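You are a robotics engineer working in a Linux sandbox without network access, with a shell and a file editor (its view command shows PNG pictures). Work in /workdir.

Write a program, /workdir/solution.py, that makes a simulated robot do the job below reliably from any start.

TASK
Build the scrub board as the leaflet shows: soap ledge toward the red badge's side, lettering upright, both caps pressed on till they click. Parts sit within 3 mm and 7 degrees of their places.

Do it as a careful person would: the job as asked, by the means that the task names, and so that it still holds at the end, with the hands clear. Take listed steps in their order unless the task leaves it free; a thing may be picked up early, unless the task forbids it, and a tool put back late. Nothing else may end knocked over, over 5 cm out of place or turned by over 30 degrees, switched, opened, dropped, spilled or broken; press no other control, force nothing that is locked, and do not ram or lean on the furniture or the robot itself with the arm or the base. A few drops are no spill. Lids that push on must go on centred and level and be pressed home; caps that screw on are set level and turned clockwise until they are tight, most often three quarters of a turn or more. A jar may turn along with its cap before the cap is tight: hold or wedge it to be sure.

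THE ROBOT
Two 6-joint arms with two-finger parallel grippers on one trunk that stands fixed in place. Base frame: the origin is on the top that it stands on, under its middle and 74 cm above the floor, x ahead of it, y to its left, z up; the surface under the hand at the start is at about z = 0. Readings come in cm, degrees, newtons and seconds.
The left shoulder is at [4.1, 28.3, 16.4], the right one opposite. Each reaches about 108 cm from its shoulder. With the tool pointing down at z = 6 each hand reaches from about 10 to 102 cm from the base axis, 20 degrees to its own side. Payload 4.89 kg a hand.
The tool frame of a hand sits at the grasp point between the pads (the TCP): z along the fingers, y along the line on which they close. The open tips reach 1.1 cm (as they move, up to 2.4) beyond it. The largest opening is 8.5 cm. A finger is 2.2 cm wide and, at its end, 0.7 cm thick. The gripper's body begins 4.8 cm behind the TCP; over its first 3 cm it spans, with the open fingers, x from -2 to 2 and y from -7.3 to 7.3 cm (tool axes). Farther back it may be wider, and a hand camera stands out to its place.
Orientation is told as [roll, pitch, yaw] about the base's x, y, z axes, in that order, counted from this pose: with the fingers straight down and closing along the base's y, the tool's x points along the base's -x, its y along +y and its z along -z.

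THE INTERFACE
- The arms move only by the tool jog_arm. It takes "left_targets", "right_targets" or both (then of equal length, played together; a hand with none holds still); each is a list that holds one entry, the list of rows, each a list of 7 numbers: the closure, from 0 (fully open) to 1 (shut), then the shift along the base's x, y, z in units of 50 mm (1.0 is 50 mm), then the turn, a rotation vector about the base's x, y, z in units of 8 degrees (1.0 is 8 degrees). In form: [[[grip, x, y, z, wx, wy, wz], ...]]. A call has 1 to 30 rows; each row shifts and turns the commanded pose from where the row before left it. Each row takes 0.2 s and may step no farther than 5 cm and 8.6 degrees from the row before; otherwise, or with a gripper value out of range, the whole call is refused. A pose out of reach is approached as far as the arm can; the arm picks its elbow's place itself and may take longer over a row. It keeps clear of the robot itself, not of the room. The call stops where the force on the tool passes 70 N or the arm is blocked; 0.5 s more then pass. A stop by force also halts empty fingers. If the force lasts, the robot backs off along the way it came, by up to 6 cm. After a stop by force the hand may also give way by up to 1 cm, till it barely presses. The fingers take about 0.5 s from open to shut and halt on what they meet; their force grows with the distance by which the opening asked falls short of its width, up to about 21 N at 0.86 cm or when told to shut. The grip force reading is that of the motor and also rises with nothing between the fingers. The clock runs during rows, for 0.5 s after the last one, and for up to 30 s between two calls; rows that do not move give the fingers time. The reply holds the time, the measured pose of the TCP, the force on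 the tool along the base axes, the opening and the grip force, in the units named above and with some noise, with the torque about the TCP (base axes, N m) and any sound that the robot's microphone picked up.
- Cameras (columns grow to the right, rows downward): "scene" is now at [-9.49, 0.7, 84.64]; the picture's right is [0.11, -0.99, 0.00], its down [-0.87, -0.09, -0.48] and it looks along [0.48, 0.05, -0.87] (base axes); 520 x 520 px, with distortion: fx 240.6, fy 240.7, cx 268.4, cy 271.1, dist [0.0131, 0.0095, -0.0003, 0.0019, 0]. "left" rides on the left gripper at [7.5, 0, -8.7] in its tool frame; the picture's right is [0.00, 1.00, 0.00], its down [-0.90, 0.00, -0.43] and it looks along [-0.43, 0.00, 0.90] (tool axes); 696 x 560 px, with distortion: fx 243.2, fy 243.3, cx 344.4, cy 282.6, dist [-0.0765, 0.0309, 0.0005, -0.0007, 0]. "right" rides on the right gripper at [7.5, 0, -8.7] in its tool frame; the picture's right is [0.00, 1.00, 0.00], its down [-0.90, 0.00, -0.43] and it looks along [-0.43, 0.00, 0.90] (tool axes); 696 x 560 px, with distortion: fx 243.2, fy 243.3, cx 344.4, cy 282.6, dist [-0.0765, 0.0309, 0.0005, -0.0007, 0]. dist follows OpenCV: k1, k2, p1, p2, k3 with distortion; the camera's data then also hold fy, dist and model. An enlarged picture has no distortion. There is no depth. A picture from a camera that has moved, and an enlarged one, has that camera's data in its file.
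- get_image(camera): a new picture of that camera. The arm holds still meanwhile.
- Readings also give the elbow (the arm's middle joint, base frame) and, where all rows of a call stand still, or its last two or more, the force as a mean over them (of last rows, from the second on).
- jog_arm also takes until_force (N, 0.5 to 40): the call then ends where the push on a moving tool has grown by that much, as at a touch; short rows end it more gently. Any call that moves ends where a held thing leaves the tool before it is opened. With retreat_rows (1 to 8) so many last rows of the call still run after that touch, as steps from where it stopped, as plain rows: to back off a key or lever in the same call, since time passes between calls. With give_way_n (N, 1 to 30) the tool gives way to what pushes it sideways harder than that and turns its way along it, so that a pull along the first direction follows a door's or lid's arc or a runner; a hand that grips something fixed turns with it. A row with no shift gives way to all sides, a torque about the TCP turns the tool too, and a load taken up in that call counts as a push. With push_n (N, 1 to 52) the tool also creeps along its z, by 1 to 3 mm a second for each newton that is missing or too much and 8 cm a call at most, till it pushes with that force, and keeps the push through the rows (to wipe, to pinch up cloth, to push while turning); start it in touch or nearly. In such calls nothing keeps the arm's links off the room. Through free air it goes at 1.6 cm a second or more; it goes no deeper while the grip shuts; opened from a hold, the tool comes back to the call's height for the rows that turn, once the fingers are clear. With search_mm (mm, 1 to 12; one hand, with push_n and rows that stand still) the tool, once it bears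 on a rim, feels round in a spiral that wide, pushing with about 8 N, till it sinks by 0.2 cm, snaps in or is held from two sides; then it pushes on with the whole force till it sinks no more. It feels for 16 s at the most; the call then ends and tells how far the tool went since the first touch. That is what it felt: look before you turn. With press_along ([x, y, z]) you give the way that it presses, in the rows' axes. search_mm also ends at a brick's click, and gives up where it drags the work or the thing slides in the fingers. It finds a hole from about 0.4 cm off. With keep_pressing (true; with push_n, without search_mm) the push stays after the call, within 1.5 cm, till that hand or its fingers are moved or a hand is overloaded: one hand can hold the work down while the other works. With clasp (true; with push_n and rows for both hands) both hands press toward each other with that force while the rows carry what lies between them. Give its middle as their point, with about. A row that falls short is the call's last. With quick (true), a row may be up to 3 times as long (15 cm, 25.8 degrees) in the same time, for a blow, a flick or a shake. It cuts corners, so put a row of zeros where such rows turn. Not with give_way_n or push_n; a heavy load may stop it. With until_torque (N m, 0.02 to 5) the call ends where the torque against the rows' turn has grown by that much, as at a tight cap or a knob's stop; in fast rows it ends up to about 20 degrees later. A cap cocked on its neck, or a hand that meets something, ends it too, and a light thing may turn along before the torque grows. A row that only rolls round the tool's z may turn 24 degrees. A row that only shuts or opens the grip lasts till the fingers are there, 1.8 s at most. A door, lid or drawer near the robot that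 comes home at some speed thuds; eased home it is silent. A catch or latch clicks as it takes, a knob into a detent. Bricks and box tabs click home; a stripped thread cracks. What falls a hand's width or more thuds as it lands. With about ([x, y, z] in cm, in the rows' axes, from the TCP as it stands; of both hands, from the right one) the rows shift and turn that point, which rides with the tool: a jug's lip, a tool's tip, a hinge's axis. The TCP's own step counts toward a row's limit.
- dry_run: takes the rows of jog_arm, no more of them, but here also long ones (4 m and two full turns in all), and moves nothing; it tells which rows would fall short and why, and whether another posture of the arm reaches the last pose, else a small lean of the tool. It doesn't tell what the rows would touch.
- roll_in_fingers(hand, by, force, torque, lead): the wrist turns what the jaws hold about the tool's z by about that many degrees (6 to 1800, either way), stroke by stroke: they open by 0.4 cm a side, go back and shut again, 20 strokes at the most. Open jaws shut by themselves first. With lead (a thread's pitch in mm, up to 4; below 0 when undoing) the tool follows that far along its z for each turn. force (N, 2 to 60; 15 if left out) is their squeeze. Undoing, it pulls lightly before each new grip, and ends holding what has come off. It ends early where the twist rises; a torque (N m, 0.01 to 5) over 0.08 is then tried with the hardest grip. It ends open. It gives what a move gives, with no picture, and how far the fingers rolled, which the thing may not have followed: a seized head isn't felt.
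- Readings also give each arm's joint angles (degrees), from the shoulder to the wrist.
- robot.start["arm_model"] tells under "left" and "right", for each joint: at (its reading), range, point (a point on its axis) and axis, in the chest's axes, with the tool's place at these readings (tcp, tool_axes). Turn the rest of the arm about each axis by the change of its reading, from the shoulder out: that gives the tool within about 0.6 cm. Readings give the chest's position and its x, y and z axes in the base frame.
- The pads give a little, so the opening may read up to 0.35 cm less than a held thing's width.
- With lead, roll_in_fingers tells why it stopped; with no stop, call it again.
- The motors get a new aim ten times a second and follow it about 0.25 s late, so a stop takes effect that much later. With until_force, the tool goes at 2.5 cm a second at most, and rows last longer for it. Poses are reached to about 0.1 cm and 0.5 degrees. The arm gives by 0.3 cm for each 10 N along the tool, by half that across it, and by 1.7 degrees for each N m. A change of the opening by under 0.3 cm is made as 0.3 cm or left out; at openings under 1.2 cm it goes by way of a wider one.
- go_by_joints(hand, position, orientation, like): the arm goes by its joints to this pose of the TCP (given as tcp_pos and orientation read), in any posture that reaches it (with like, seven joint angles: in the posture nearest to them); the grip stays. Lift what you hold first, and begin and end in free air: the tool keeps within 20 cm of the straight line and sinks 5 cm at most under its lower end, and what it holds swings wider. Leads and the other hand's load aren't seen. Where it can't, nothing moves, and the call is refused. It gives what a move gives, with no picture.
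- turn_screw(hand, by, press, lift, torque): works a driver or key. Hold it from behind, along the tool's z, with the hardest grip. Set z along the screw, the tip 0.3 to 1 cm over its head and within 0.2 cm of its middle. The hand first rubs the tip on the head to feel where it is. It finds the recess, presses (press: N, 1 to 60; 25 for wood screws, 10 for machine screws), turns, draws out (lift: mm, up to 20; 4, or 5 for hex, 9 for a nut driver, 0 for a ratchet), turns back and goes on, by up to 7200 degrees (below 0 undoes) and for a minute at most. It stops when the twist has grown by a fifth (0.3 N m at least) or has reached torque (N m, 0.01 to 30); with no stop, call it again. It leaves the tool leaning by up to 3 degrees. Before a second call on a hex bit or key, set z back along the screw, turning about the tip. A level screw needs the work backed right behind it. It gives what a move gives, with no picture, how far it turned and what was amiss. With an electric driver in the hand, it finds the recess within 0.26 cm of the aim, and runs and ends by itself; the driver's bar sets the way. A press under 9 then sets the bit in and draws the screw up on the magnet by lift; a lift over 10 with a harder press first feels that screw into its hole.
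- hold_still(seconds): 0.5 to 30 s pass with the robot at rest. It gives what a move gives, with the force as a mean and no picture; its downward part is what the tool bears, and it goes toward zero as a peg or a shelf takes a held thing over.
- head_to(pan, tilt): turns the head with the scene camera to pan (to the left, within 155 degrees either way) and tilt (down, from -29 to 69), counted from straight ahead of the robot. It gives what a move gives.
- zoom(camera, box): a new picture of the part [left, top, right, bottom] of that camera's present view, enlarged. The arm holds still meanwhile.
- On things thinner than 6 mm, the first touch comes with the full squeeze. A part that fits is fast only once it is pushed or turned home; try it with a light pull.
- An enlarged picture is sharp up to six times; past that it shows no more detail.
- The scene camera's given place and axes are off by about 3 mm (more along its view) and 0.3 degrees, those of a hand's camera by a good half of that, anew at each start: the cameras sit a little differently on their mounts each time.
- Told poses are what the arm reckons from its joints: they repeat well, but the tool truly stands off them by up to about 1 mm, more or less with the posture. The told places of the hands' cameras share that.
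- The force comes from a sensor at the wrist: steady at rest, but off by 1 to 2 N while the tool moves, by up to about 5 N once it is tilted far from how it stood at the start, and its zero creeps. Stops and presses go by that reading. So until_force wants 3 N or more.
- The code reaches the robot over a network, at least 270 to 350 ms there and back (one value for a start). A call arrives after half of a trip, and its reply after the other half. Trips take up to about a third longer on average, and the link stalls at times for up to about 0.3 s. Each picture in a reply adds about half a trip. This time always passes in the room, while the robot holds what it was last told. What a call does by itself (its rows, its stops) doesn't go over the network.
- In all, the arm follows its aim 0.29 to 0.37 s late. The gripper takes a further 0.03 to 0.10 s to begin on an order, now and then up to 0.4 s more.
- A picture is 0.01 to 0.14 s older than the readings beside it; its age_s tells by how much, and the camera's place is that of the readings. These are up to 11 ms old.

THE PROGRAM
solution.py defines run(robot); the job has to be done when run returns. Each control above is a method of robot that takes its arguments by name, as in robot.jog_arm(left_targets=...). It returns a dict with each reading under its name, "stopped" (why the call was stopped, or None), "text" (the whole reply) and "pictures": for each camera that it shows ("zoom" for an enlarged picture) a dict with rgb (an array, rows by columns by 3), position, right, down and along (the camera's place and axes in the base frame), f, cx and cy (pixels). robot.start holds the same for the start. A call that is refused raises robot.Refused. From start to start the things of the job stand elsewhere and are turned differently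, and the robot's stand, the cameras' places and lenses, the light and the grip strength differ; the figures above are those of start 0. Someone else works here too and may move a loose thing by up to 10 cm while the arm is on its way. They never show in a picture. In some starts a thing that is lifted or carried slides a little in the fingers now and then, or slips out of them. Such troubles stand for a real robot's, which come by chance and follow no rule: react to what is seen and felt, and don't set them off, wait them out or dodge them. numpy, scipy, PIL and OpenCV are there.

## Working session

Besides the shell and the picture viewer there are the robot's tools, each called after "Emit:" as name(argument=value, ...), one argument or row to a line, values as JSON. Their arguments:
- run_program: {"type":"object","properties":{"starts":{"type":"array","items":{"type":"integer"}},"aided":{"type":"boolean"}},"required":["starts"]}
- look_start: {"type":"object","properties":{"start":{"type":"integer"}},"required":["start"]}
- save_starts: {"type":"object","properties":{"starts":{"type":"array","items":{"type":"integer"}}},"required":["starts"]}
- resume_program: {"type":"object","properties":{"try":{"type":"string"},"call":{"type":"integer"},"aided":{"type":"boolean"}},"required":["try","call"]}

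Start 0 reads:
time_s: 0.0
left_tcp_pos: [41.24, 23.55, 42.52]
left_orientation: [0.0, -0.1, 0.0]
left_contact_force: [0.0, 0.0, 0.0]
left_ft_torque: [0.0, 0.0, 0.0]
left_grip_width: 8.51
left_grip_force: 0.1
left_joint angles: [8.0, -14.5, 0.0, 91.0, 76.5, 90.0, 7.9]
left_elbow: [-4.69, 42.78, 57.51]
right_tcp_pos: [37.68, -9.46, 42.75]
right_orientation: [0.0, -0.1, 0.0]
right_contact_force: [0.0, 0.0, 0.0]
right_ft_torque: [0.0, 0.0, 0.0]
right_grip_width: 8.51
right_grip_force: 0.1
right_joint angles: [28.6, -6.7, 0.0, 84.4, 77.8, 90.0, 28.6]
right_elbow: [1.29, -43.71, 58.59]
chest position: [0.01, -0.0, 16.41]
chest axes: [[1.0, 0.0, 0.0], [0.0, 1.0, 0.0], [0.0, 0.0, 1.0]]
head pan, tilt: [6.1, 61.0]
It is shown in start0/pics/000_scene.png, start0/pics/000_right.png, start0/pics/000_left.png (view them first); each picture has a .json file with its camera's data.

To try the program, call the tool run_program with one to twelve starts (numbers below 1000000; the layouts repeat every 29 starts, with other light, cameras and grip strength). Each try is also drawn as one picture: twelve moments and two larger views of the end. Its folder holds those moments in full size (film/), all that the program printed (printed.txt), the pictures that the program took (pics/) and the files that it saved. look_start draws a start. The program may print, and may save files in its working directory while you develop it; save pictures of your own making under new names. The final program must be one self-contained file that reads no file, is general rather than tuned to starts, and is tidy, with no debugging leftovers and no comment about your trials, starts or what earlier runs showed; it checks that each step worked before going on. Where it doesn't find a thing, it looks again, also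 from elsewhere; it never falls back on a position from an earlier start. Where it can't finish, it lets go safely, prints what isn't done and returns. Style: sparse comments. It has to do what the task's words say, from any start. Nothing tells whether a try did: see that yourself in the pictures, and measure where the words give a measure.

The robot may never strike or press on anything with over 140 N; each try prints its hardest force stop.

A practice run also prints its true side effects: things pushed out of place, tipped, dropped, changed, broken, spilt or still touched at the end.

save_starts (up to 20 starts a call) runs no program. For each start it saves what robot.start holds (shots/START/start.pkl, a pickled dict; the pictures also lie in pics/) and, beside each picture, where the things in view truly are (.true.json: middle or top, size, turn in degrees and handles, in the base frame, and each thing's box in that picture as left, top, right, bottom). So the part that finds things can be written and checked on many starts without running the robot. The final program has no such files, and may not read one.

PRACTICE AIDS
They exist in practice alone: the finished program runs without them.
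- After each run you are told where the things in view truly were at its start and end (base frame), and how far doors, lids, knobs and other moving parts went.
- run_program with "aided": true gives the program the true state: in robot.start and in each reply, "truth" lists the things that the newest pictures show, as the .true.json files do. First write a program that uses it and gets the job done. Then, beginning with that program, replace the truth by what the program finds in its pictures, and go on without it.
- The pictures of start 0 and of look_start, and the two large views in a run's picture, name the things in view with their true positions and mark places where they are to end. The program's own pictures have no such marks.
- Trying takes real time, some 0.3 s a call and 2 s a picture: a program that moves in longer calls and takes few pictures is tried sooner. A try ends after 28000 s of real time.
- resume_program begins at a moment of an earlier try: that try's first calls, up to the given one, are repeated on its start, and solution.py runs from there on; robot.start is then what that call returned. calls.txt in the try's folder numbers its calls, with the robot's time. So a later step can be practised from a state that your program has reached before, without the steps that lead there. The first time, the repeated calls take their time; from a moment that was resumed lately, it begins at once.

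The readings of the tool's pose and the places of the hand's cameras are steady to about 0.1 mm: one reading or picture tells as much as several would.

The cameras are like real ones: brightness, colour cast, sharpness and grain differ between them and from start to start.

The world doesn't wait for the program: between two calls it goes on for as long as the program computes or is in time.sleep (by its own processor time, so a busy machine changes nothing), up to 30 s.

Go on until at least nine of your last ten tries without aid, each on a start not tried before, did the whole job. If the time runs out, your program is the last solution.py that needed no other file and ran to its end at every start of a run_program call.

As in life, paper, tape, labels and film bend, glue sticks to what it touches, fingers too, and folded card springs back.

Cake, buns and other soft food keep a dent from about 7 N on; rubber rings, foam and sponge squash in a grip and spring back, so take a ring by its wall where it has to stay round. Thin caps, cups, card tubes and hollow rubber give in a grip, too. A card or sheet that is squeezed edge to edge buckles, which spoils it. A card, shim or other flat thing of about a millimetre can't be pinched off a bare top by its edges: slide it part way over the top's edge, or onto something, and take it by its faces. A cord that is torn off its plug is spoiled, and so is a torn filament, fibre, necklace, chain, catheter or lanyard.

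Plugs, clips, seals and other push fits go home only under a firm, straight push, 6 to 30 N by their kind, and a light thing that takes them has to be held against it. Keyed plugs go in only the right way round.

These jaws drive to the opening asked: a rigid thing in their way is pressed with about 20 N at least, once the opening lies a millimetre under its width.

```bash
cd /workdir; ls -laR . | head -50; cat start0/pics/*.json
```

```text
.:
total 16
drwxr-xr-x  4 agent agent 4096 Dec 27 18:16 .
drwxr-xr-x 22 root  root  4096 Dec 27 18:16 ..
drwxr-xr-x  2 agent agent 4096 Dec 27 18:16 pics
drwxr-xr-x  3 agent agent 4096 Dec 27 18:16 start0

./pics:
total 8
drwxr-xr-x 2 agent agent 4096 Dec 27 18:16 .
drwxr-xr-x 4 agent agent 4096 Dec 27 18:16 ..

./start0:
total 12
drwxr-xr-x 3 agent agent 4096 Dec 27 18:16 .
drwxr-xr-x 4 agent agent 4096 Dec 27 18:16 ..
drwxr-xr-x 2 agent agent 4096 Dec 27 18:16 pics

./start0/pics:
total 1396
drwxr-xr-x 2 agent agent   4096 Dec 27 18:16 .
drwxr-xr-x 3 agent agent   4096 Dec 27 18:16 ..
-rw-r--r-- 1 agent agent    269 Jan  1  1970 000_left.json
-rw-r--r-- 1 agent agent 487355 Jan  1  1970 000_left.png
-rw-r--r-- 1 agent agent    271 Jan  1  1970 000_right.json
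-rw-r--r-- 1 agent agent 535295 Jan  1  1970 000_right.png
-rw-r--r-- 1 agent agent    271 Jan  1  1970 000_scene.json
-rw-r--r-- 1 agent agent 382501 Jan  1  1970 000_scene.png
{"position": [33.75, 23.56, 51.29], "right": [0.0, 1.0, -0.0003], "down": [0.9017, 0.0001, 0.4325], "along": [0.4325, -0.0003, -0.9017], "f": 243.2, "cx": 344.4, "cy": 282.6, "fy": 243.3, "dist": [-0.0765, 0.0309, 0.0005, -0.0007, 0], "model": "radial", "age_s": 0.031}{"position": [30.22, -9.49, 51.56], "right": [0.0004, 1.0, 0.0005], "down": [0.9018, -0.0005, 0.4321], "along": [0.4321, 0.0003, -0.9018], "f": 243.2, "cx": 344.4, "cy": 282.6, "fy": 243.3, "dist": [-0.0765, 0.0309, 0.0005, -0.0007, 0], "model": "radial", "age_s": 0.027}{"position": [-9.49, 0.7, 84.64], "right": [0.1069, -0.9943, 0.0], "down": [-0.8697, -0.0935, -0.4846], "along": [0.4818, 0.0518, -0.8748], "f": 240.6, "cx": 268.4, "cy": 271.1, "fy": 240.7, "dist": [0.0131, 0.0095, -0.0003, 0.0019, 0], "model": "radial", "age_s": 0.014}
```

View /workdir/start0/pics/000_scene.png

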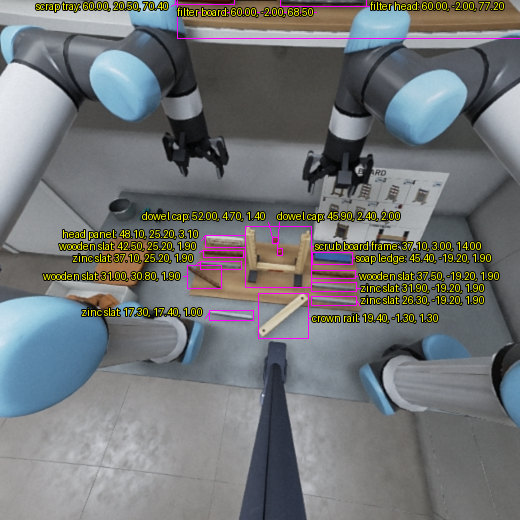

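View /workdir/start0/pics/000_right.png

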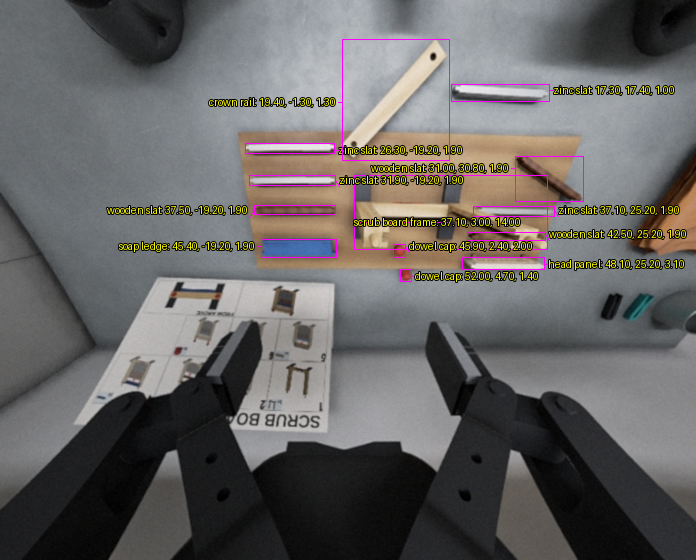

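View /workdir/start0/pics/000_left.png

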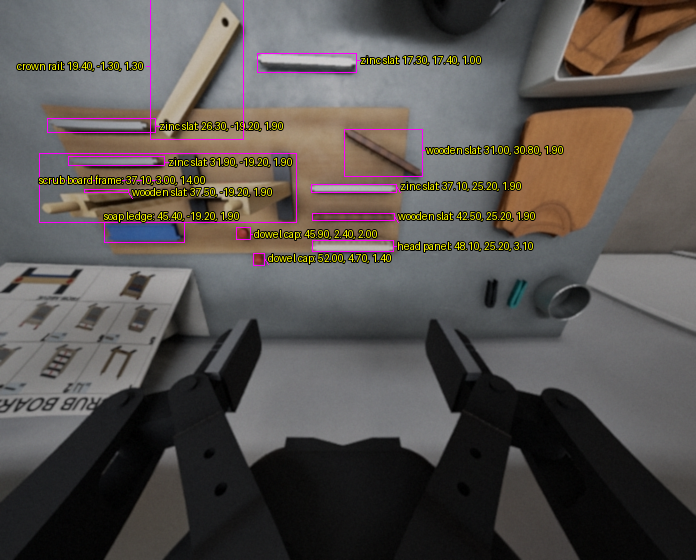

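Emit:
save_starts(
  starts=[0,1,2,3,4,5,6,7,8,9,10,11,12,13,14,15,16,17,18,19],
)

```text
shots/0: start.pkl, pics/000_scene.true.json, pics/000_right.true.json, pics/000_left.true.json
shots/1: start.pkl, pics/000_scene.true.json, pics/000_right.true.json, pics/000_left.true.json
shots/2: start.pkl, pics/000_scene.true.json, pics/000_right.true.json, pics/000_left.true.json
shots/3: start.pkl, pics/000_scene.true.json, pics/000_right.true.json, pics/000_left.true.json
shots/4: start.pkl, pics/000_scene.true.json, pics/000_right.true.json, pics/000_left.true.json
shots/5: start.pkl, pics/000_scene.true.json, pics/000_right.true.json, pics/000_left.true.json
shots/6: start.pkl, pics/000_scene.true.json, pics/000_right.true.json, pics/000_left.true.json
shots/7: start.pkl, pics/000_scene.true.json, pics/000_right.true.json, pics/000_left.true.json
shots/8: start.pkl, pics/000_scene.true.json, pics/000_right.true.json, pics/000_left.true.json
shots/9: start.pkl, pics/000_scene.true.json, pics/000_right.true.json, pics/000_left.true.json
shots/10: start.pkl, pics/000_scene.true.json, pics/000_right.true.json, pics/000_left.true.json
shots/11: start.pkl, pics/000_scene.true.json, pics/000_right.true.json, pics/000_left.true.json
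shots/12: start.pkl, pics/000_scene.true.json, pics/000_right.true.json, pics/000_left.true.json
shots/13: start.pkl, pics/000_scene.true.json, pics/000_right.true.json, pics/000_left.true.json
shots/14: start.pkl, pics/000_scene.true.json, pics/000_right.true.json, pics/000_left.true.json
shots/15: start.pkl, pics/000_scene.true.json, pics/000_right.true.json, pics/000_left.true.json
shots/16: start.pkl, pics/000_scene.true.json, pics/000_right.true.json, pics/000_left.true.json
shots/17: start.pkl, pics/000_scene.true.json, pics/000_right.true.json, pics/000_left.true.json
shots/18: start.pkl, pics/000_scene.true.json, pics/000_right.true.json, pics/000_left.true.json
shots/19: start.pkl, pics/000_scene.true.json, pics/000_right.true.json, pics/000_left.true.json
```

Emit:
look_start(
  start=1,
)

```text
time_s: 0.0
left_tcp_pos: [35.72, 31.3, 39.42]
left_orientation: [0.0, -0.2, 0.0]
left_contact_force: [0.0, 0.0, 0.0]
left_ft_torque: [0.0, 0.0, 0.0]
left_grip_width: 8.51
left_grip_force: 0.1
left_joint angles: [-5.2, -27.3, 0.0, 103.4, 76.2, 90.0, -5.2]
left_elbow: [-13.31, 39.51, 54.19]
right_tcp_pos: [47.43, 1.75, 30.33]
right_orientation: [0.0, 0.0, 0.0]
right_contact_force: [0.0, 0.0, 0.0]
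right_ft_torque: [0.0, 0.0, 0.0]
right_grip_width: 8.51
right_grip_force: 0.0
right_joint angles: [33.7, 13.2, 0.0, 81.6, 94.7, 90.0, 33.7]
right_elbow: [13.7, -36.01, 57.82]
chest position: [-0.0, -0.01, 16.4]
chest axes: [[1.0, 0.0004, 0.0], [-0.0004, 1.0, 0.0], [0.0, 0.0, 1.0]]
pictures: runs/002_start1/pics/000_scene.png, runs/002_start1/pics/000_right.png, runs/002_start1/pics/000_left.png
```

```bash
cd /workdir; cat shots/0/pics/000_scene.true.json; echo; cat shots/0/pics/000_right.true.json; python3 -c "
import pickle
d=pickle.load(open('shots/0/start.pkl','rb'))
for k,v in d.items():
    if k!='pictures': print(k,':',v)
print({k:(v if k!='rgb' else v.shape) for k,v in d['pictures']['left'].items()})
"; nproc; free -g; python3 --version; pip list 2>/dev/null
```

```text
{"time_s": 0.0, "things": [{"name": "scrub board frame", "centre": [37.1, 3.0, 14.0], "size": [20.8, 12.4, 26.2], "yaw": -90.0, "tilt": 0, "foot_top_z": [0.9, 27.1], "box": [245, 226, 311, 287]}, {"name": "zinc slat", "centre": [17.3, 17.4, 1.0], "size": [16.0, 1.3, 2.0], "yaw": -92.0, "tilt": 0, "foot_top_z": [0.0, 2.0], "box": [209, 310, 253, 320]}, {"name": "zinc slat", "centre": [31.9, -19.2, 1.9], "size": [16.0, 1.3, 2.0], "yaw": -90.0, "tilt": 0, "foot_top_z": [0.9, 2.9], "box": [311, 282, 356, 291]}, {"name": "zinc slat", "centre": [37.1, 25.2, 1.9], "size": [16.0, 1.3, 2.0], "yaw": -90.0, "tilt": 0, "foot_top_z": [0.9, 2.9], "box": [200, 261, 241, 269]}, {"name": "zinc slat", "centre": [26.3, -19.2, 1.9], "size": [16.0, 1.3, 2.0], "yaw": -90.0, "tilt": 0, "foot_top_z": [0.9, 2.9], "box": [311, 296, 356, 305]}, {"name": "wooden slat", "centre": [31.0, 30.8, 1.9], "size": [16.0, 1.3, 2.0], "yaw": 63.0, "tilt": 0, "foot_top_z": [0.9, 2.9], "box": [187, 265, 221, 288]}, {"name": "wooden slat",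 "centre": [37.5, -19.2, 1.9], "size": [16.0, 1.3, 2.0], "yaw": -90.0, "tilt": 0, "foot_top_z": [0.9, 2.9], "box": [311, 270, 355, 278]}, {"name": "wooden slat", "centre": [42.5, 25.2, 1.9], "size": [16.0, 1.3, 2.0], "yaw": -90.0, "tilt": 0, "foot_top_z": [0.9, 2.9], "box": [203, 250, 243, 257]}, {"name": "soap ledge", "centre": [45.4, -19.2, 1.9], "size": [16.0, 3.6, 1.9], "yaw": -90.0, "tilt": 0, "foot_top_z": [0.9, 2.8], "box": [312, 252, 352, 264]}, {"name": "head panel", "centre": [48.1, 25.2, 3.1], "size": [16.0, 1.2, 4.4], "yaw": -90.0, "tilt": 0, "foot_top_z": [0.9, 5.3], "box": [205, 235, 245, 247]}, {"name": "crown rail", "centre": [19.4, -1.3, 1.3], "size": [21.6, 3.0, 1.4], "yaw": -44.0, "tilt": 4, "foot_top_z": [0.0, 2.6], "box": [258, 293, 308, 338]}, {"name": "dowel cap", "centre": [45.9, 2.4, 2.0], "size": [2.2, 2.2, 2.1], "yaw": -104.0, "tilt": 0, "foot_top_z": [0.9, 3.0], "box": [277, 248, 282, 255]}, {"name": "dowel cap", "centre": [52.0, 4.7, 1.4], "size": [2.2, 2.2, 2.1], "yaw": 43.0, "tilt": 29, "foot_top_z": [-0.2, 3.0], "box": [272, 237, 278, 243]}, {"name": "scrap tray", "centre": [60.0, 20.5, 70.4], "size": [13.0, 13.0, 3.0], "yaw": -90.0, "tilt": 0, "foot_top_z": [68.9, 71.9], "box": [175, -1, 234, 4]}, {"name": "filter board", "centre": [60.0, -2.0, 68.5], "size": [62.0, 27.0, 0.9], "yaw": -90.0, "tilt": 0, "foot_top_z": [68.0, 68.9], "box": [177, -13, 532, 38]}, {"name": "filter head", "centre": [60.0, -2.0, 77.2], "size": [15.0, 11.0, 16.5], "yaw": -90.0, "tilt": 0, "foot_top_z": [68.9, 85.4], "box": [280, -2, 366, 6]}]}
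{"time_s": 0.0, "things": [{"name": "scrub board frame", "centre": [37.1, 3.0, 14.0], "size": [20.8, 12.4, 26.2], "yaw": -90.0, "tilt": 0, "foot_top_z": [0.9, 27.1], "box": [354, 175, 547, 249]}, {"name": "zinc slat", "centre": [17.3, 17.4, 1.0], "size": [16.0, 1.3, 2.0], "yaw": -92.0, "tilt": 0, "foot_top_z": [0.0, 2.0], "box": [451, 84, 549, 101]}, {"name": "zinc slat", "centre": [31.9, -19.2, 1.9], "size": [16.0, 1.3, 2.0], "yaw": -90.0, "tilt": 0, "foot_top_z": [0.9, 2.9], "box": [249, 175, 335, 185]}, {"name": "zinc slat", "centre": [37.1, 25.2, 1.9], "size": [16.0, 1.3, 2.0], "yaw": -90.0, "tilt": 0, "foot_top_z": [0.9, 2.9], "box": [473, 206, 554, 216]}, {"name": "zinc slat", "centre": [26.3, -19.2, 1.9], "size": [16.0, 1.3, 2.0], "yaw": -90.0, "tilt": 0, "foot_top_z": [0.9, 2.9], "box": [245, 143, 334, 153]}, {"name": "wooden slat", "centre": [31.0, 30.8, 1.9], "size": [16.0, 1.3, 2.0], "yaw": 63.0, "tilt": 0, "foot_top_z": [0.9, 2.9], "box": [515, 156, 583, 201]}, {"name": "wooden slat", "centre": [37.5, -19.2, 1.9], "size": [16.0, 1.3, 2.0], "yaw": -90.0, "tilt": 0, "foot_top_z": [0.9, 2.9], "box": [254, 205, 335, 214]}, {"name": "wooden slat", "centre": [42.5, 25.2, 1.9], "size": [16.0, 1.3, 2.0], "yaw": -90.0, "tilt": 0, "foot_top_z": [0.9, 2.9], "box": [467, 232, 545, 240]}, {"name": "soap ledge", "centre": [45.4, -19.2, 1.9], "size": [16.0, 3.6, 1.9], "yaw": -90.0, "tilt": 0, "foot_top_z": [0.9, 2.8], "box": [261, 239, 336, 257]}, {"name": "head panel", "centre": [48.1, 25.2, 3.1], "size": [16.0, 1.2, 4.4], "yaw": -90.0, "tilt": 0, "foot_top_z": [0.9, 5.3], "box": [462, 257, 544, 269]}, {"name": "crown rail", "centre": [19.4, -1.3, 1.3], "size": [21.6, 3.0, 1.4], "yaw": -44.0, "tilt": 4, "foot_top_z": [0.0, 2.6], "box": [342, 39, 449, 160]}, {"name": "dowel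 cap", "centre": [45.9, 2.4, 2.0], "size": [2.2, 2.2, 2.1], "yaw": -104.0, "tilt": 0, "foot_top_z": [0.9, 3.0], "box": [393, 244, 405, 257]}, {"name": "dowel cap", "centre": [52.0, 4.7, 1.4], "size": [2.2, 2.2, 2.1], "yaw": 43.0, "tilt": 29, "foot_top_z": [-0.2, 3.0], "box": [400, 269, 411, 281]}, {"name": "scrap tray", "centre": [60.0, 20.5, 70.4], "size": [13.0, 13.0, 3.0], "yaw": -90.0, "tilt": 0, "foot_top_z": [68.9, 71.9]}, {"name": "filter board", "centre": [60.0, -2.0, 68.5], "size": [62.0, 27.0, 0.9], "yaw": -90.0, "tilt": 0, "foot_top_z": [68.0, 68.9]}, {"name": "filter head", "centre": [60.0, -2.0, 77.2], "size": [15.0, 11.0, 16.5], "yaw": -90.0, "tilt": 0, "foot_top_z": [68.9, 85.4]}]}stopped : None
text : time_s: 0.0
left_tcp_pos: [41.24, 23.55, 42.52]
left_orientation: [0.0, -0.1, 0.0]
left_contact_force: [0.0, 0.0, 0.0]
left_ft_torque: [0.0, 0.0, 0.0]
left_grip_width: 8.51
left_grip_force: 0.1
left_joint angles: [8.0, -14.5, 0.0, 91.0, 76.5, 90.0, 7.9]
left_elbow: [-4.69, 42.78, 57.51]
right_tcp_pos: [37.68, -9.46, 42.75]
right_orientation: [0.0, -0.1, 0.0]
right_contact_force: [0.0, 0.0, 0.0]
right_ft_torque: [0.0, 0.0, 0.0]
right_grip_width: 8.51
right_grip_force: 0.1
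right_joint angles: [28.6, -6.7, 0.0, 84.4, 77.8, 90.0, 28.6]
right_elbow: [1.29, -43.71, 58.59]
chest position: [0.01, -0.0, 16.41]
chest axes: [[1.0, 0.0, 0.0], [0.0, 1.0, 0.0], [0.0, 0.0, 1.0]]
head pan, tilt: [6.1, 61.0]
time_s : 0.0
left_tcp_pos : [41.24, 23.55, 42.52]
left_orientation : [0.0, -0.1, 0.0]
left_contact_force : [0.0, 0.0, 0.0]
left_ft_torque : [0.0, 0.0, 0.0]
left_grip_width : 8.51
left_grip_force : 0.1
left_joint angles : [8.0, -14.5, 0.0, 91.0, 76.5, 90.0, 7.9]
left_elbow : [-4.69, 42.78, 57.51]
right_tcp_pos : [37.68, -9.46, 42.75]
right_orientation : [0.0, -0.1, 0.0]
right_contact_force : [0.0, 0.0, 0.0]
right_ft_torque : [0.0, 0.0, 0.0]
right_grip_width : 8.51
right_grip_force : 0.1
right_joint angles : [28.6, -6.7, 0.0, 84.4, 77.8, 90.0, 28.6]
right_elbow : [1.29, -43.71, 58.59]
chest position : [0.01, -0.0, 16.41]
chest axes : [[1.0, 0.0, 0.0], [0.0, 1.0, 0.0], [0.0, 0.0, 1.0]]
head pan, tilt : [6.1, 61.0]
arm_model : {'left': {'at': [7.96, -14.55, 0.0, 91.01, 76.52, 89.97, 7.95], 'range': [[-170.0, 170.0], [-95.0, 112.0], [0.0, 0.0], [2.0, 164.0], [-66.0, 273.0], [-170.0, 170.0], [-175.0, 175.0]], 'point': [[6.0, 42.0, 0.0], [4.09, 28.33, 0.0], [4.09, 28.33, 0.0], [-4.67, 42.78, 41.14], [33.08, 37.51, 50.32], [31.32, 24.93, 50.32], [41.23, 23.54, 40.33]], 'axis': [[0.0, 0.0, -1.0], [0.1384, 0.9904, 0.0], [0.0, 0.0, 0.0], [0.1384, 0.9904, 0.0], [-0.1384, -0.9904, 0.0], [0.9904, -0.1384, 0.001], [-0.0009, 0.0007, 1.0]], 'slides': [False, False, False, False, False, False, False], 'tcp': [41.24, 23.53, 26.12], 'tool_axes': [[-1.0, 0.0002, -0.0009], [0.0002, 1.0, -0.0007], [0.0009, -0.0007, -1.0]]}, 'right': {'at': [28.6, -6.67, 0.0, 84.42, 77.8, 90.01, 28.61], 'range': [[-170.0, 170.0], [-95.0, 112.0], [0.0, 0.0], [2.0, 164.0], [-66.0, 273.0], [-170.0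, 170.0], [-175.0, 175.0]], 'point': [[6.0, -42.0, 0.0], [-0.6, -29.88, 0.0], [-0.6, -29.88, 0.0], [1.33, -43.75, 42.22], [34.96, -25.41, 50.54], [28.88, -14.26, 50.54], [37.67, -9.47, 40.55]], 'axis': [[0.0, 0.0, 1.0], [-0.4786, 0.878, 0.0], [0.0, 0.0, 0.0], [-0.4786, 0.878, 0.0], [0.4786, -0.878, 0.0], [-0.878, -0.4786, -0.0009], [0.0009, 0.0003, -1.0]], 'slides': [False, False, False, False, False, False, False], 'tcp': [37.69, -9.47, 26.34], 'tool_axes': [[-1.0, 0.0002, -0.0009], [0.0002, 1.0, 0.0003], [0.0009, 0.0003, -1.0]]}}
{'position': array([33.75, 23.56, 51.29]), 'right': array([ 0.e+00,  1.e+00, -3.e-04]), 'down': array([9.017e-01, 1.000e-04, 4.325e-01]), 'along': array([ 4.325e-01, -3.000e-04, -9.017e-01]), 'f': 243.2, 'cx': 344.4, 'cy': 282.6, 'fy': 243.3, 'dist': array([-0.0765,  0.0309,  0.0005, -0.0007,  0.    ]), 'model': 'radial', 'age_s': 0.031, 'rgb': (560, 696, 3)}
2
               total        used        free      shared  buff/cache   available
Mem:               3           0           3           0           0           3
Swap:              0           0           0
Python 3.13.15
```

View /workdir/runs/002_start1/pics/000_scene.png

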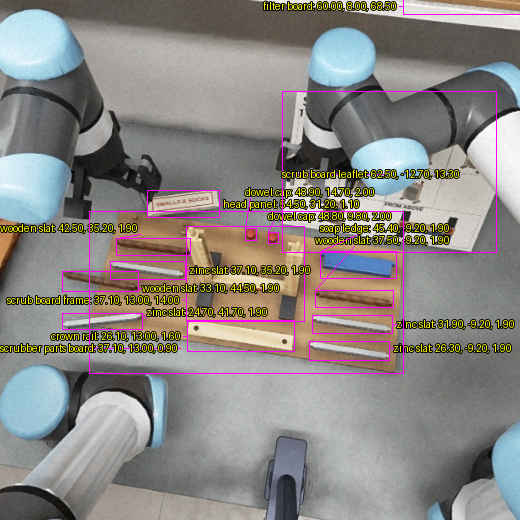

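View /workdir/runs/002_start1/pics/000_right.png

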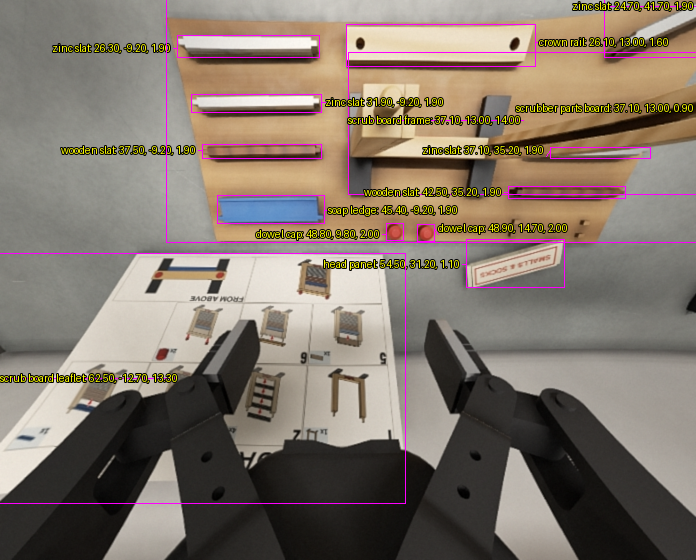

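Emit:
save_starts(
  starts=[20,21,22,23,24,25,26,27,28,29,30,31,32,33,34,35,36,37,38,39],
)

```text
shots/20: start.pkl, pics/000_scene.true.json, pics/000_right.true.json, pics/000_left.true.json
shots/21: start.pkl, pics/000_scene.true.json, pics/000_right.true.json, pics/000_left.true.json
shots/22: start.pkl, pics/000_scene.true.json, pics/000_right.true.json, pics/000_left.true.json
shots/23: start.pkl, pics/000_scene.true.json, pics/000_right.true.json, pics/000_left.true.json
shots/24: start.pkl, pics/000_scene.true.json, pics/000_right.true.json, pics/000_left.true.json
shots/25: start.pkl, pics/000_scene.true.json, pics/000_right.true.json, pics/000_left.true.json
shots/26: start.pkl, pics/000_scene.true.json, pics/000_right.true.json, pics/000_left.true.json
shots/27: start.pkl, pics/000_scene.true.json, pics/000_right.true.json, pics/000_left.true.json
shots/28: start.pkl, pics/000_scene.true.json, pics/000_right.true.json, pics/000_left.true.json
shots/29: start.pkl, pics/000_scene.true.json, pics/000_right.true.json, pics/000_left.true.json
shots/30: start.pkl, pics/000_scene.true.json, pics/000_right.true.json, pics/000_left.true.json
shots/31: start.pkl, pics/000_scene.true.json, pics/000_right.true.json, pics/000_left.true.json
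shots/32: start.pkl, pics/000_scene.true.json, pics/000_right.true.json, pics/000_left.true.json
shots/33: start.pkl, pics/000_scene.true.json, pics/000_right.true.json, pics/000_left.true.json
shots/34: start.pkl, pics/000_scene.true.json, pics/000_right.true.json, pics/000_left.true.json
shots/35: start.pkl, pics/000_scene.true.json, pics/000_right.true.json, pics/000_left.true.json
shots/36: start.pkl, pics/000_scene.true.json, pics/000_right.true.json, pics/000_left.true.json
shots/37: start.pkl, pics/000_scene.true.json, pics/000_right.true.json, pics/000_left.true.json
shots/38: start.pkl, pics/000_scene.true.json, pics/000_right.true.json, pics/000_left.true.json
shots/39: start.pkl, pics/000_scene.true.json, pics/000_right.true.json, pics/000_left.true.json
```

```bash
cd /workdir; cat > tab.py <<'E'
import json,sys,pickle,glob
for s in map(int,sys.argv[1:]):
    th={}
    for c in ['scene','left','right']:
        for t in json.load(open(f'shots/{s}/pics/000_{c}.true.json'))['things']:
            th[(t['name'],tuple(t['centre']))]=t
    d=pickle.load(open(f'shots/{s}/start.pkl','rb'))
    print('== start',s,'L',d['left_tcp_pos'],'R',d['right_tcp_pos'],'cam',d['pictures']['scene']['position'],d['head pan, tilt'] if 'head pan, tilt' in d else None)
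    for k in sorted(th):
        t=th[k]
        if t['centre'][2]>50: continue
        ex={a:b for a,b in t.items() if a not in('name','centre','size','yaw','tilt','foot_top_z','box')}
        print('  ',t['name'],t['centre'],t['size'],t['yaw'],t['tilt'],t['foot_top_z'],ex or '')
E
python3 tab.py 0 1 2 3 4 5 6 7 8 9
```

```text
== start 0 L [41.24, 23.55, 42.52] R [37.68, -9.46, 42.75] cam [-9.49  0.7  84.64] [6.1, 61.0]
   crown rail [19.4, -1.3, 1.3] [21.6, 3.0, 1.4] -44.0 4 [0.0, 2.6] 
   dowel cap [45.9, 2.4, 2.0] [2.2, 2.2, 2.1] -104.0 0 [0.9, 3.0] 
   dowel cap [52.0, 4.7, 1.4] [2.2, 2.2, 2.1] 43.0 29 [-0.2, 3.0] 
   head panel [48.1, 25.2, 3.1] [16.0, 1.2, 4.4] -90.0 0 [0.9, 5.3] 
   scrub board frame [37.1, 3.0, 14.0] [20.8, 12.4, 26.2] -90.0 0 [0.9, 27.1] 
   soap ledge [45.4, -19.2, 1.9] [16.0, 3.6, 1.9] -90.0 0 [0.9, 2.8] 
   wooden slat [31.0, 30.8, 1.9] [16.0, 1.3, 2.0] 63.0 0 [0.9, 2.9] 
   wooden slat [37.5, -19.2, 1.9] [16.0, 1.3, 2.0] -90.0 0 [0.9, 2.9] 
   wooden slat [42.5, 25.2, 1.9] [16.0, 1.3, 2.0] -90.0 0 [0.9, 2.9] 
   zinc slat [17.3, 17.4, 1.0] [16.0, 1.3, 2.0] -92.0 0 [0.0, 2.0] 
   zinc slat [26.3, -19.2, 1.9] [16.0, 1.3, 2.0] -90.0 0 [0.9, 2.9] 
   zinc slat [31.9, -19.2, 1.9] [16.0, 1.3, 2.0] -90.0 0 [0.9, 2.9] 
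   zinc slat [37.1, 25.2, 1.9] [16.0, 1.3, 2.0] -90.0 0 [0.9, 2.9] 
== start 1 L [35.72, 31.3, 39.42] R [47.43, 1.75, 30.33] cam [  1.28   3.36 107.71] None
   crown rail [26.1, 13.0, 1.6] [21.6, 3.0, 1.4] -90.0 0 [0.9, 2.3] 
   dowel cap [48.8, 9.8, 2.0] [2.2, 2.2, 2.1] 24.0 0 [0.9, 3.0] 
   dowel cap [48.9, 14.7, 2.0] [2.2, 2.2, 2.1] 56.0 0 [0.9, 3.0] 
   head panel [54.5, 31.2, 1.1] [16.0, 1.2, 4.4] 108.0 96 [0.0, 2.2] 
   scrub board frame [37.1, 13.0, 14.0] [20.8, 12.4, 26.2] -90.0 0 [0.9, 27.1] 
   scrub board leaflet [62.5, -12.7, 13.3] [42.0, 19.3, 26.5] -91.0 0 [0.0, 26.5] 
   scrubber parts board [37.1, 13.0, 0.9] [64.0, 27.0, 1.7] -90.0 0 [0.0, 1.7] 
   soap ledge [45.4, -9.2, 1.9] [16.0, 3.6, 1.9] -90.0 0 [0.9, 2.8] 
   wooden slat [33.1, 44.5, 1.9] [16.0, 1.3, 2.0] -92.0 0 [0.9, 2.9] 
   wooden slat [37.5, -9.2, 1.9] [16.0, 1.3, 2.0] -90.0 0 [0.9, 2.9] 
   wooden slat [42.5, 35.2, 1.9] [16.0, 1.3, 2.0] -90.0 0 [0.9, 2.9] 
   zinc slat [24.7, 41.7, 1.9] [16.0, 1.3, 2.0] -74.0 0 [0.9, 2.9] 
   zinc slat [26.3, -9.2, 1.9] [16.0, 1.3, 2.0] -90.0 0 [0.9, 2.9] 
   zinc slat [31.9, -9.2, 1.9] [16.0, 1.3, 2.0] -90.0 0 [0.9, 2.9] 
   zinc slat [37.1, 35.2, 1.9] [16.0, 1.3, 2.0] -90.0 0 [0.9, 2.9] 
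== start 2 L [38.31, 28.03, 39.06] R [38.66, -3.7, 36.62] cam [-9.34  1.31 84.88] [11.1, 58.9]
   crown rail [26.1, 8.0, 1.6] [21.6, 3.0, 1.4] -90.0 0 [0.9, 2.3] 
   dowel cap [31.5, 5.0, 2.0] [2.2, 2.2, 2.1] -90.0 0 [0.9, 3.0] 
   dowel cap [31.5, 11.0, 2.0] [2.2, 2.2, 2.1] -90.0 0 [0.9, 3.0] 
   head panel [46.6, 34.8, 3.1] [16.0, 1.2, 4.4] -32.0 0 [0.9, 5.3] 
   scrub board frame [37.1, 8.0, 14.0] [20.8, 12.4, 26.2] -90.0 0 [0.9, 27.1] 
   scrubber parts board [37.1, 8.0, 0.9] [64.0, 27.0, 1.7] -90.0 0 [0.0, 1.7] 
   soap ledge [45.4, -14.2, 1.9] [16.0, 3.6, 1.9] -90.0 0 [0.9, 2.8] 
   wooden slat [30.1, 38.9, 1.9] [16.0, 1.3, 2.0] -63.0 0 [0.9, 2.9] 
   wooden slat [37.5, -14.2, 1.9] [16.0, 1.3, 2.0] -90.0 0 [0.9, 2.9] 
   wooden slat [50.5, 10.2, 1.9] [16.0, 1.3, 2.0] 129.0 0 [0.9, 2.9] 
   zinc slat [19.4, 23.6, 1.0] [16.0, 1.3, 2.0] 85.0 0 [0.0, 2.0] 
   zinc slat [26.3, -14.2, 1.9] [16.0, 1.3, 2.0] -90.0 0 [0.9, 2.9] 
   zinc slat [31.9, -14.2, 1.9] [16.0, 1.3, 2.0] -90.0 0 [0.9, 2.9] 
   zinc slat [37.1, 30.2, 1.9] [16.0, 1.3, 2.0] -90.0 0 [0.9, 2.9] 
== start 3 L [38.54, 27.67, 42.24] R [38.24, -6.65, 38.41] cam [ 6.79 74.52 72.11] None
   crown rail [15.7, -6.9, 0.7] [21.6, 3.0, 1.4] -101.0 0 [0.0, 1.4] 
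   dowel cap [50.5, 13.0, 2.0] [2.2, 2.2, 2.1] -66.0 0 [0.9, 3.0] 
   dowel cap [54.7, 8.6, 1.1] [2.2, 2.2, 2.1] 73.0 180 [0.0, 2.1] 
   head panel [45.8, 29.4, 3.1] [16.0, 1.2, 4.4] 90.0 0 [0.9, 5.3] 
   scrub board frame [37.4, 3.3, 14.0] [20.8, 12.4, 26.2] -90.0 0 [0.9, 27.1] 
   scrubber parts board [37.4, 3.3, 0.9] [64.0, 27.0, 1.7] -90.0 0 [0.0, 1.7] 
   soap ledge [45.6, -19.0, 1.9] [16.0, 3.6, 1.9] -90.0 0 [0.9, 2.8] 
   wooden slat [32.2, 25.5, 1.9] [16.0, 1.3, 2.0] -90.0 0 [0.9, 2.9] 
   wooden slat [37.7, -18.9, 1.9] [16.0, 1.3, 2.0] -90.0 0 [0.9, 2.9] 
   wooden slat [43.0, 25.4, 1.9] [16.0, 1.3, 2.0] -90.0 0 [0.9, 2.9] 
   zinc slat [13.4, 28.5, 1.0] [16.0, 1.3, 2.0] 8.0 0 [0.0, 2.0] 
   zinc slat [26.5, -18.9, 1.9] [16.0, 1.3, 2.0] -90.0 0 [0.9, 2.9] 
   zinc slat [32.1, -18.9, 1.9] [16.0, 1.3, 2.0] -90.0 0 [0.9, 2.9] 
   zinc slat [37.6, 25.5, 1.9] [16.0, 1.3, 2.0] -90.0 0 [0.9, 2.9] 
== start 4 L [41.78, 22.57, 40.67] R [36.83, -12.32, 40.4] cam [-13.98  58.38 121.99] None
   crown rail [17.2, -10.0, 0.7] [21.6, 3.0, 1.4] -101.0 0 [0.0, 1.4] 
   dowel cap [26.4, 7.0, 2.0] [2.2, 2.2, 2.1] 30.0 0 [0.9, 3.0] 
   dowel cap [31.5, 0.0, 2.0] [2.2, 2.2, 2.1] -90.0 0 [0.9, 3.0] 
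   head panel [47.4, 10.6, 3.1] [16.0, 1.2, 4.4] -105.0 0 [0.9, 5.3] 
   scrub board frame [37.1, 3.0, 14.0] [20.8, 12.4, 26.2] -90.0 0 [0.9, 27.1] 
   scrubber parts board [37.1, 3.0, 0.9] [64.0, 27.0, 1.7] -90.0 0 [0.0, 1.7] 
   soap ledge [45.4, -19.2, 1.9] [16.0, 3.6, 1.9] -90.0 0 [0.9, 2.8] 
   wooden slat [31.7, 25.2, 1.9] [16.0, 1.3, 2.0] -90.0 0 [0.9, 2.9] 
   wooden slat [37.5, -19.2, 1.9] [16.0, 1.3, 2.0] -90.0 0 [0.9, 2.9] 
   wooden slat [51.3, 21.4, 1.8] [16.0, 1.3, 2.0] -2.0 6 [0.0, 3.7] 
   zinc slat [17.0, 22.8, 1.0] [16.0, 1.3, 2.0] 103.0 0 [0.0, 2.0] 
   zinc slat [26.3, -19.2, 1.9] [16.0, 1.3, 2.0] -90.0 0 [0.9, 2.9] 
   zinc slat [31.9, -19.2, 1.9] [16.0, 1.3, 2.0] -90.0 0 [0.9, 2.9] 
   zinc slat [37.4, 27.2, 1.9] [16.0, 1.3, 2.0] -96.0 0 [0.9, 2.9] 
== start 5 L [33.3, 19.94, 38.12] R [55.29, -9.49, 32.95] cam [ -7.03  -0.84 111.88] None
   crown rail [13.0, -1.6, 0.7] [21.6, 3.0, 1.4] -89.0 0 [0.0, 1.4] 
   dowel cap [41.4, 9.4, 2.0] [2.2, 2.2, 2.1] -166.0 0 [0.9, 3.0] 
   dowel cap [41.5, 14.6, 2.0] [2.2, 2.2, 2.1] -170.0 0 [0.9, 3.0] 
   head panel [41.6, 26.7, 3.1] [16.0, 1.2, 4.4] -90.0 0 [0.9, 5.3] 
   scrub board frame [28.2, 1.3, 14.0] [20.8, 12.4, 26.2] 2.0 0 [0.9, 27.1] 
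   scrub board leaflet [57.6, -32.9, 13.3] [42.0, 19.3, 26.5] -85.0 0 [0.0, 26.5] 
   scrubber parts board [30.7, 4.4, 0.9] [64.0, 27.0, 1.7] -90.0 0 [0.0, 1.7] 
   soap ledge [39.2, -17.7, 1.9] [16.0, 3.6, 1.9] -90.0 0 [0.9, 2.8] 
   wooden slat [25.1, 29.0, 1.9] [16.0, 1.3, 2.0] 88.0 0 [0.9, 2.9] 
   wooden slat [31.3, -17.8, 1.9] [16.0, 1.3, 2.0] -90.0 0 [0.9, 2.9] 
   wooden slat [36.3, 19.5, 1.9] [16.0, 1.3, 2.0] 91.0 0 [0.9, 2.9] 
   zinc slat [18.3, 31.3, 1.9] [16.0, 1.3, 2.0] 98.0 0 [0.9, 2.9] 
   zinc slat [20.1, -17.8, 1.9] [16.0, 1.3, 2.0] -90.0 0 [0.9, 2.9] 
   zinc slat [25.7, -17.8, 1.9] [16.0, 1.3, 2.0] -90.0 0 [0.9, 2.9] 
   zinc slat [30.6, 26.6, 1.9] [16.0, 1.3, 2.0] -90.0 0 [0.9, 2.9] 
== start 6 L [33.35, 33.78, 39.19] R [38.31, -6.36, 35.59] cam [-14.86  42.62  96.75] None
   crown rail [11.1, -3.9, 0.7] [21.6, 3.0, 1.4] -102.0 0 [0.0, 1.4] 
   dowel cap [35.8, 28.3, 2.0] [2.2, 2.2, 2.1] -28.0 0 [0.9, 3.0] 
   dowel cap [43.0, 9.7, 2.0] [2.2, 2.2, 2.1] -102.0 0 [0.9, 3.0] 
   head panel [43.1, 25.2, 3.1] [16.0, 1.2, 4.4] -90.0 0 [0.9, 5.3] 
   scrub board frame [32.1, 3.0, 14.0] [20.8, 12.4, 26.2] -90.0 0 [0.9, 27.1] 
   scrub board leaflet [58.4, -30.4, 13.3] [42.0, 19.3, 26.5] -87.0 0 [0.0, 26.5] 
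   scrubber parts board [32.1, 3.0, 0.9] [64.0, 27.0, 1.7] -90.0 0 [0.0, 1.7] 
   soap ledge [40.4, -19.2, 1.9] [16.0, 3.6, 1.9] -90.0 0 [0.9, 2.8] 
   wooden slat [24.6, 31.1, 1.9] [16.0, 1.3, 2.0] 98.0 0 [0.9, 2.9] 
   wooden slat [32.5, -19.2, 1.9] [16.0, 1.3, 2.0] -90.0 0 [0.9, 2.9] 
   wooden slat [47.2, 28.1, 1.0] [16.0, 1.3, 2.0] -92.0 0 [0.0, 2.0] 
   zinc slat [12.4, 18.6, 1.5] [16.0, 1.3, 2.0] -173.0 4 [0.0, 3.0] 
   zinc slat [21.3, -19.2, 1.9] [16.0, 1.3, 2.0] -90.0 0 [0.9, 2.9] 
   zinc slat [26.9, -19.2, 1.9] [16.0, 1.3, 2.0] -90.0 0 [0.9, 2.9] 
   zinc slat [32.1, 25.2, 1.9] [16.0, 1.3, 2.0] -90.0 0 [0.9, 2.9] 
== start 7 L [63.68, 42.02, 32.61] R [52.76, -19.07, 34.75] cam [  5.57  -5.99 107.08] None
   black peg [60.7, 59.0, 0.8] [2.2, 7.4, 1.6] -82.0 0 [0.0, 1.6] 
   crown rail [21.4, -1.9, 1.2] [21.6, 3.0, 1.4] -84.0 11 [0.0, 2.4] 
   dowel cap [31.5, 6.0, 2.0] [2.2, 2.2, 2.1] -90.0 0 [0.9, 3.0] 
   dowel cap [48.7, -7.3, 2.0] [2.2, 2.2, 2.1] 8.0 0 [0.9, 3.0] 
   head panel [51.5, 22.1, 3.0] [16.0, 1.2, 4.4] -44.0 8 [0.0, 6.0] 
   scrub board frame [37.1, 3.0, 14.0] [20.8, 12.4, 26.2] -90.0 0 [0.9, 27.1] 
   scrub board leaflet [63.7, -16.0, 13.3] [42.0, 19.3, 26.5] -90.0 0 [0.0, 26.5] 
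   soap ledge [45.4, -19.2, 1.9] [16.0, 3.6, 1.9] -90.0 0 [0.9, 2.8] 
   wooden slat [31.7, 25.2, 1.9] [16.0, 1.3, 2.0] -90.0 0 [0.9, 2.9] 
   wooden slat [37.5, -19.2, 1.9] [16.0, 1.3, 2.0] -90.0 0 [0.9, 2.9] 
   wooden slat [41.9, 28.9, 1.9] [16.0, 1.3, 2.0] -97.0 0 [0.9, 2.9] 
   zinc slat [23.1, 32.7, 1.8] [16.0, 1.3, 2.0] 124.0 10 [-0.1, 3.7] 
   zinc slat [26.3, -19.2, 1.9] [16.0, 1.3, 2.0] -90.0 0 [0.9, 2.9] 
   zinc slat [31.9, -19.2, 1.9] [16.0, 1.3, 2.0] -90.0 0 [0.9, 2.9] 
   zinc slat [36.1, 27.4, 1.9] [16.0, 1.3, 2.0] -100.0 0 [0.9, 2.9] 
== start 8 L [41.35, 23.3, 40.7] R [60.15, -27.02, 33.9] cam [  8.84 -14.89 111.33] None
   crown rail [26.1, 3.0, 1.6] [21.6, 3.0, 1.4] -90.0 0 [0.9, 2.3] 
   dowel cap [46.2, 3.4, 2.0] [2.2, 2.2, 2.1] 142.0 0 [0.9, 3.0] 
   dowel cap [52.4, -11.3, 1.1] [2.2, 2.2, 2.1] 104.0 88 [-0.4, 2.6] 
   head panel [50.0, 16.8, 3.1] [16.0, 1.2, 4.4] -104.0 0 [0.9, 5.3] 
   scrub board frame [37.1, 3.0, 14.0] [20.8, 12.4, 26.2] -90.0 0 [0.9, 27.1] 
   scrub board leaflet [64.3, -28.5, 13.3] [42.0, 19.3, 26.5] -88.0 0 [0.0, 26.5] 
   soap ledge [45.4, -19.2, 1.9] [16.0, 3.6, 1.9] -90.0 0 [0.9, 2.8] 
   wooden slat [31.7, 25.2, 1.9] [16.0, 1.3, 2.0] -90.0 0 [0.9, 2.9] 
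   wooden slat [37.5, -19.2, 1.9] [16.0, 1.3, 2.0] -90.0 0 [0.9, 2.9] 
   wooden slat [42.5, 25.2, 1.9] [16.0, 1.3, 2.0] -90.0 0 [0.9, 2.9] 
   zinc slat [19.5, 28.5, 1.6] [16.0, 1.3, 2.0] -19.0 4 [0.0, 3.2] 
   zinc slat [26.3, -19.2, 1.9] [16.0, 1.3, 2.0] -90.0 0 [0.9, 2.9] 
   zinc slat [31.9, -19.2, 1.9] [16.0, 1.3, 2.0] -90.0 0 [0.9, 2.9] 
   zinc slat [37.1, 25.2, 1.9] [16.0, 1.3, 2.0] -90.0 0 [0.9, 2.9] 
== start 9 L [59.26, 44.41, 32.41] R [38.61, -4.42, 41.64] cam [-9.7   0.95 84.47] [8.6, 62.5]
   black peg [60.7, 59.0, 0.8] [2.2, 7.4, 1.6] -82.0 0 [0.0, 1.6] 
   crown rail [17.5, 1.5, 1.3] [21.6, 3.0, 1.4] -124.0 4 [0.0, 2.5] 
   dowel cap [45.4, 8.7, 2.0] [2.2, 2.2, 2.1] -11.0 0 [0.9, 3.0] 
   dowel cap [51.7, -6.0, 1.1] [2.2, 2.2, 2.1] 76.0 88 [-0.4, 2.6] 
   head panel [44.8, 28.8, 3.1] [16.0, 1.2, 4.4] -86.0 0 [0.9, 5.3] 
   scrub board frame [35.2, 5.9, 14.0] [20.8, 12.4, 26.2] -86.0 0 [0.9, 27.1] 
   soap ledge [45.0, -15.7, 1.9] [16.0, 3.6, 1.9] -86.0 0 [0.9, 2.8] 
   wooden slat [28.4, 27.7, 1.9] [16.0, 1.3, 2.0] -86.0 0 [0.9, 2.9] 
   wooden slat [37.1, -16.2, 1.9] [16.0, 1.3, 2.0] -86.0 0 [0.9, 2.9] 
   wooden slat [39.2, 28.4, 1.9] [16.0, 1.3, 2.0] -86.0 0 [0.9, 2.9] 
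   zinc slat [17.7, 27.1, 1.6] [16.0, 1.3, 2.0] -117.0 8 [0.0, 3.2] 
   zinc slat [25.9, -16.9, 1.9] [16.0, 1.3, 2.0] -86.0 0 [0.9, 2.9] 
   zinc slat [31.5, -16.6, 1.9] [16.0, 1.3, 2.0] -86.0 0 [0.9, 2.9] 
   zinc slat [33.8, 28.1, 1.9] [16.0, 1.3, 2.0] -86.0 0 [0.9, 2.9] 
```

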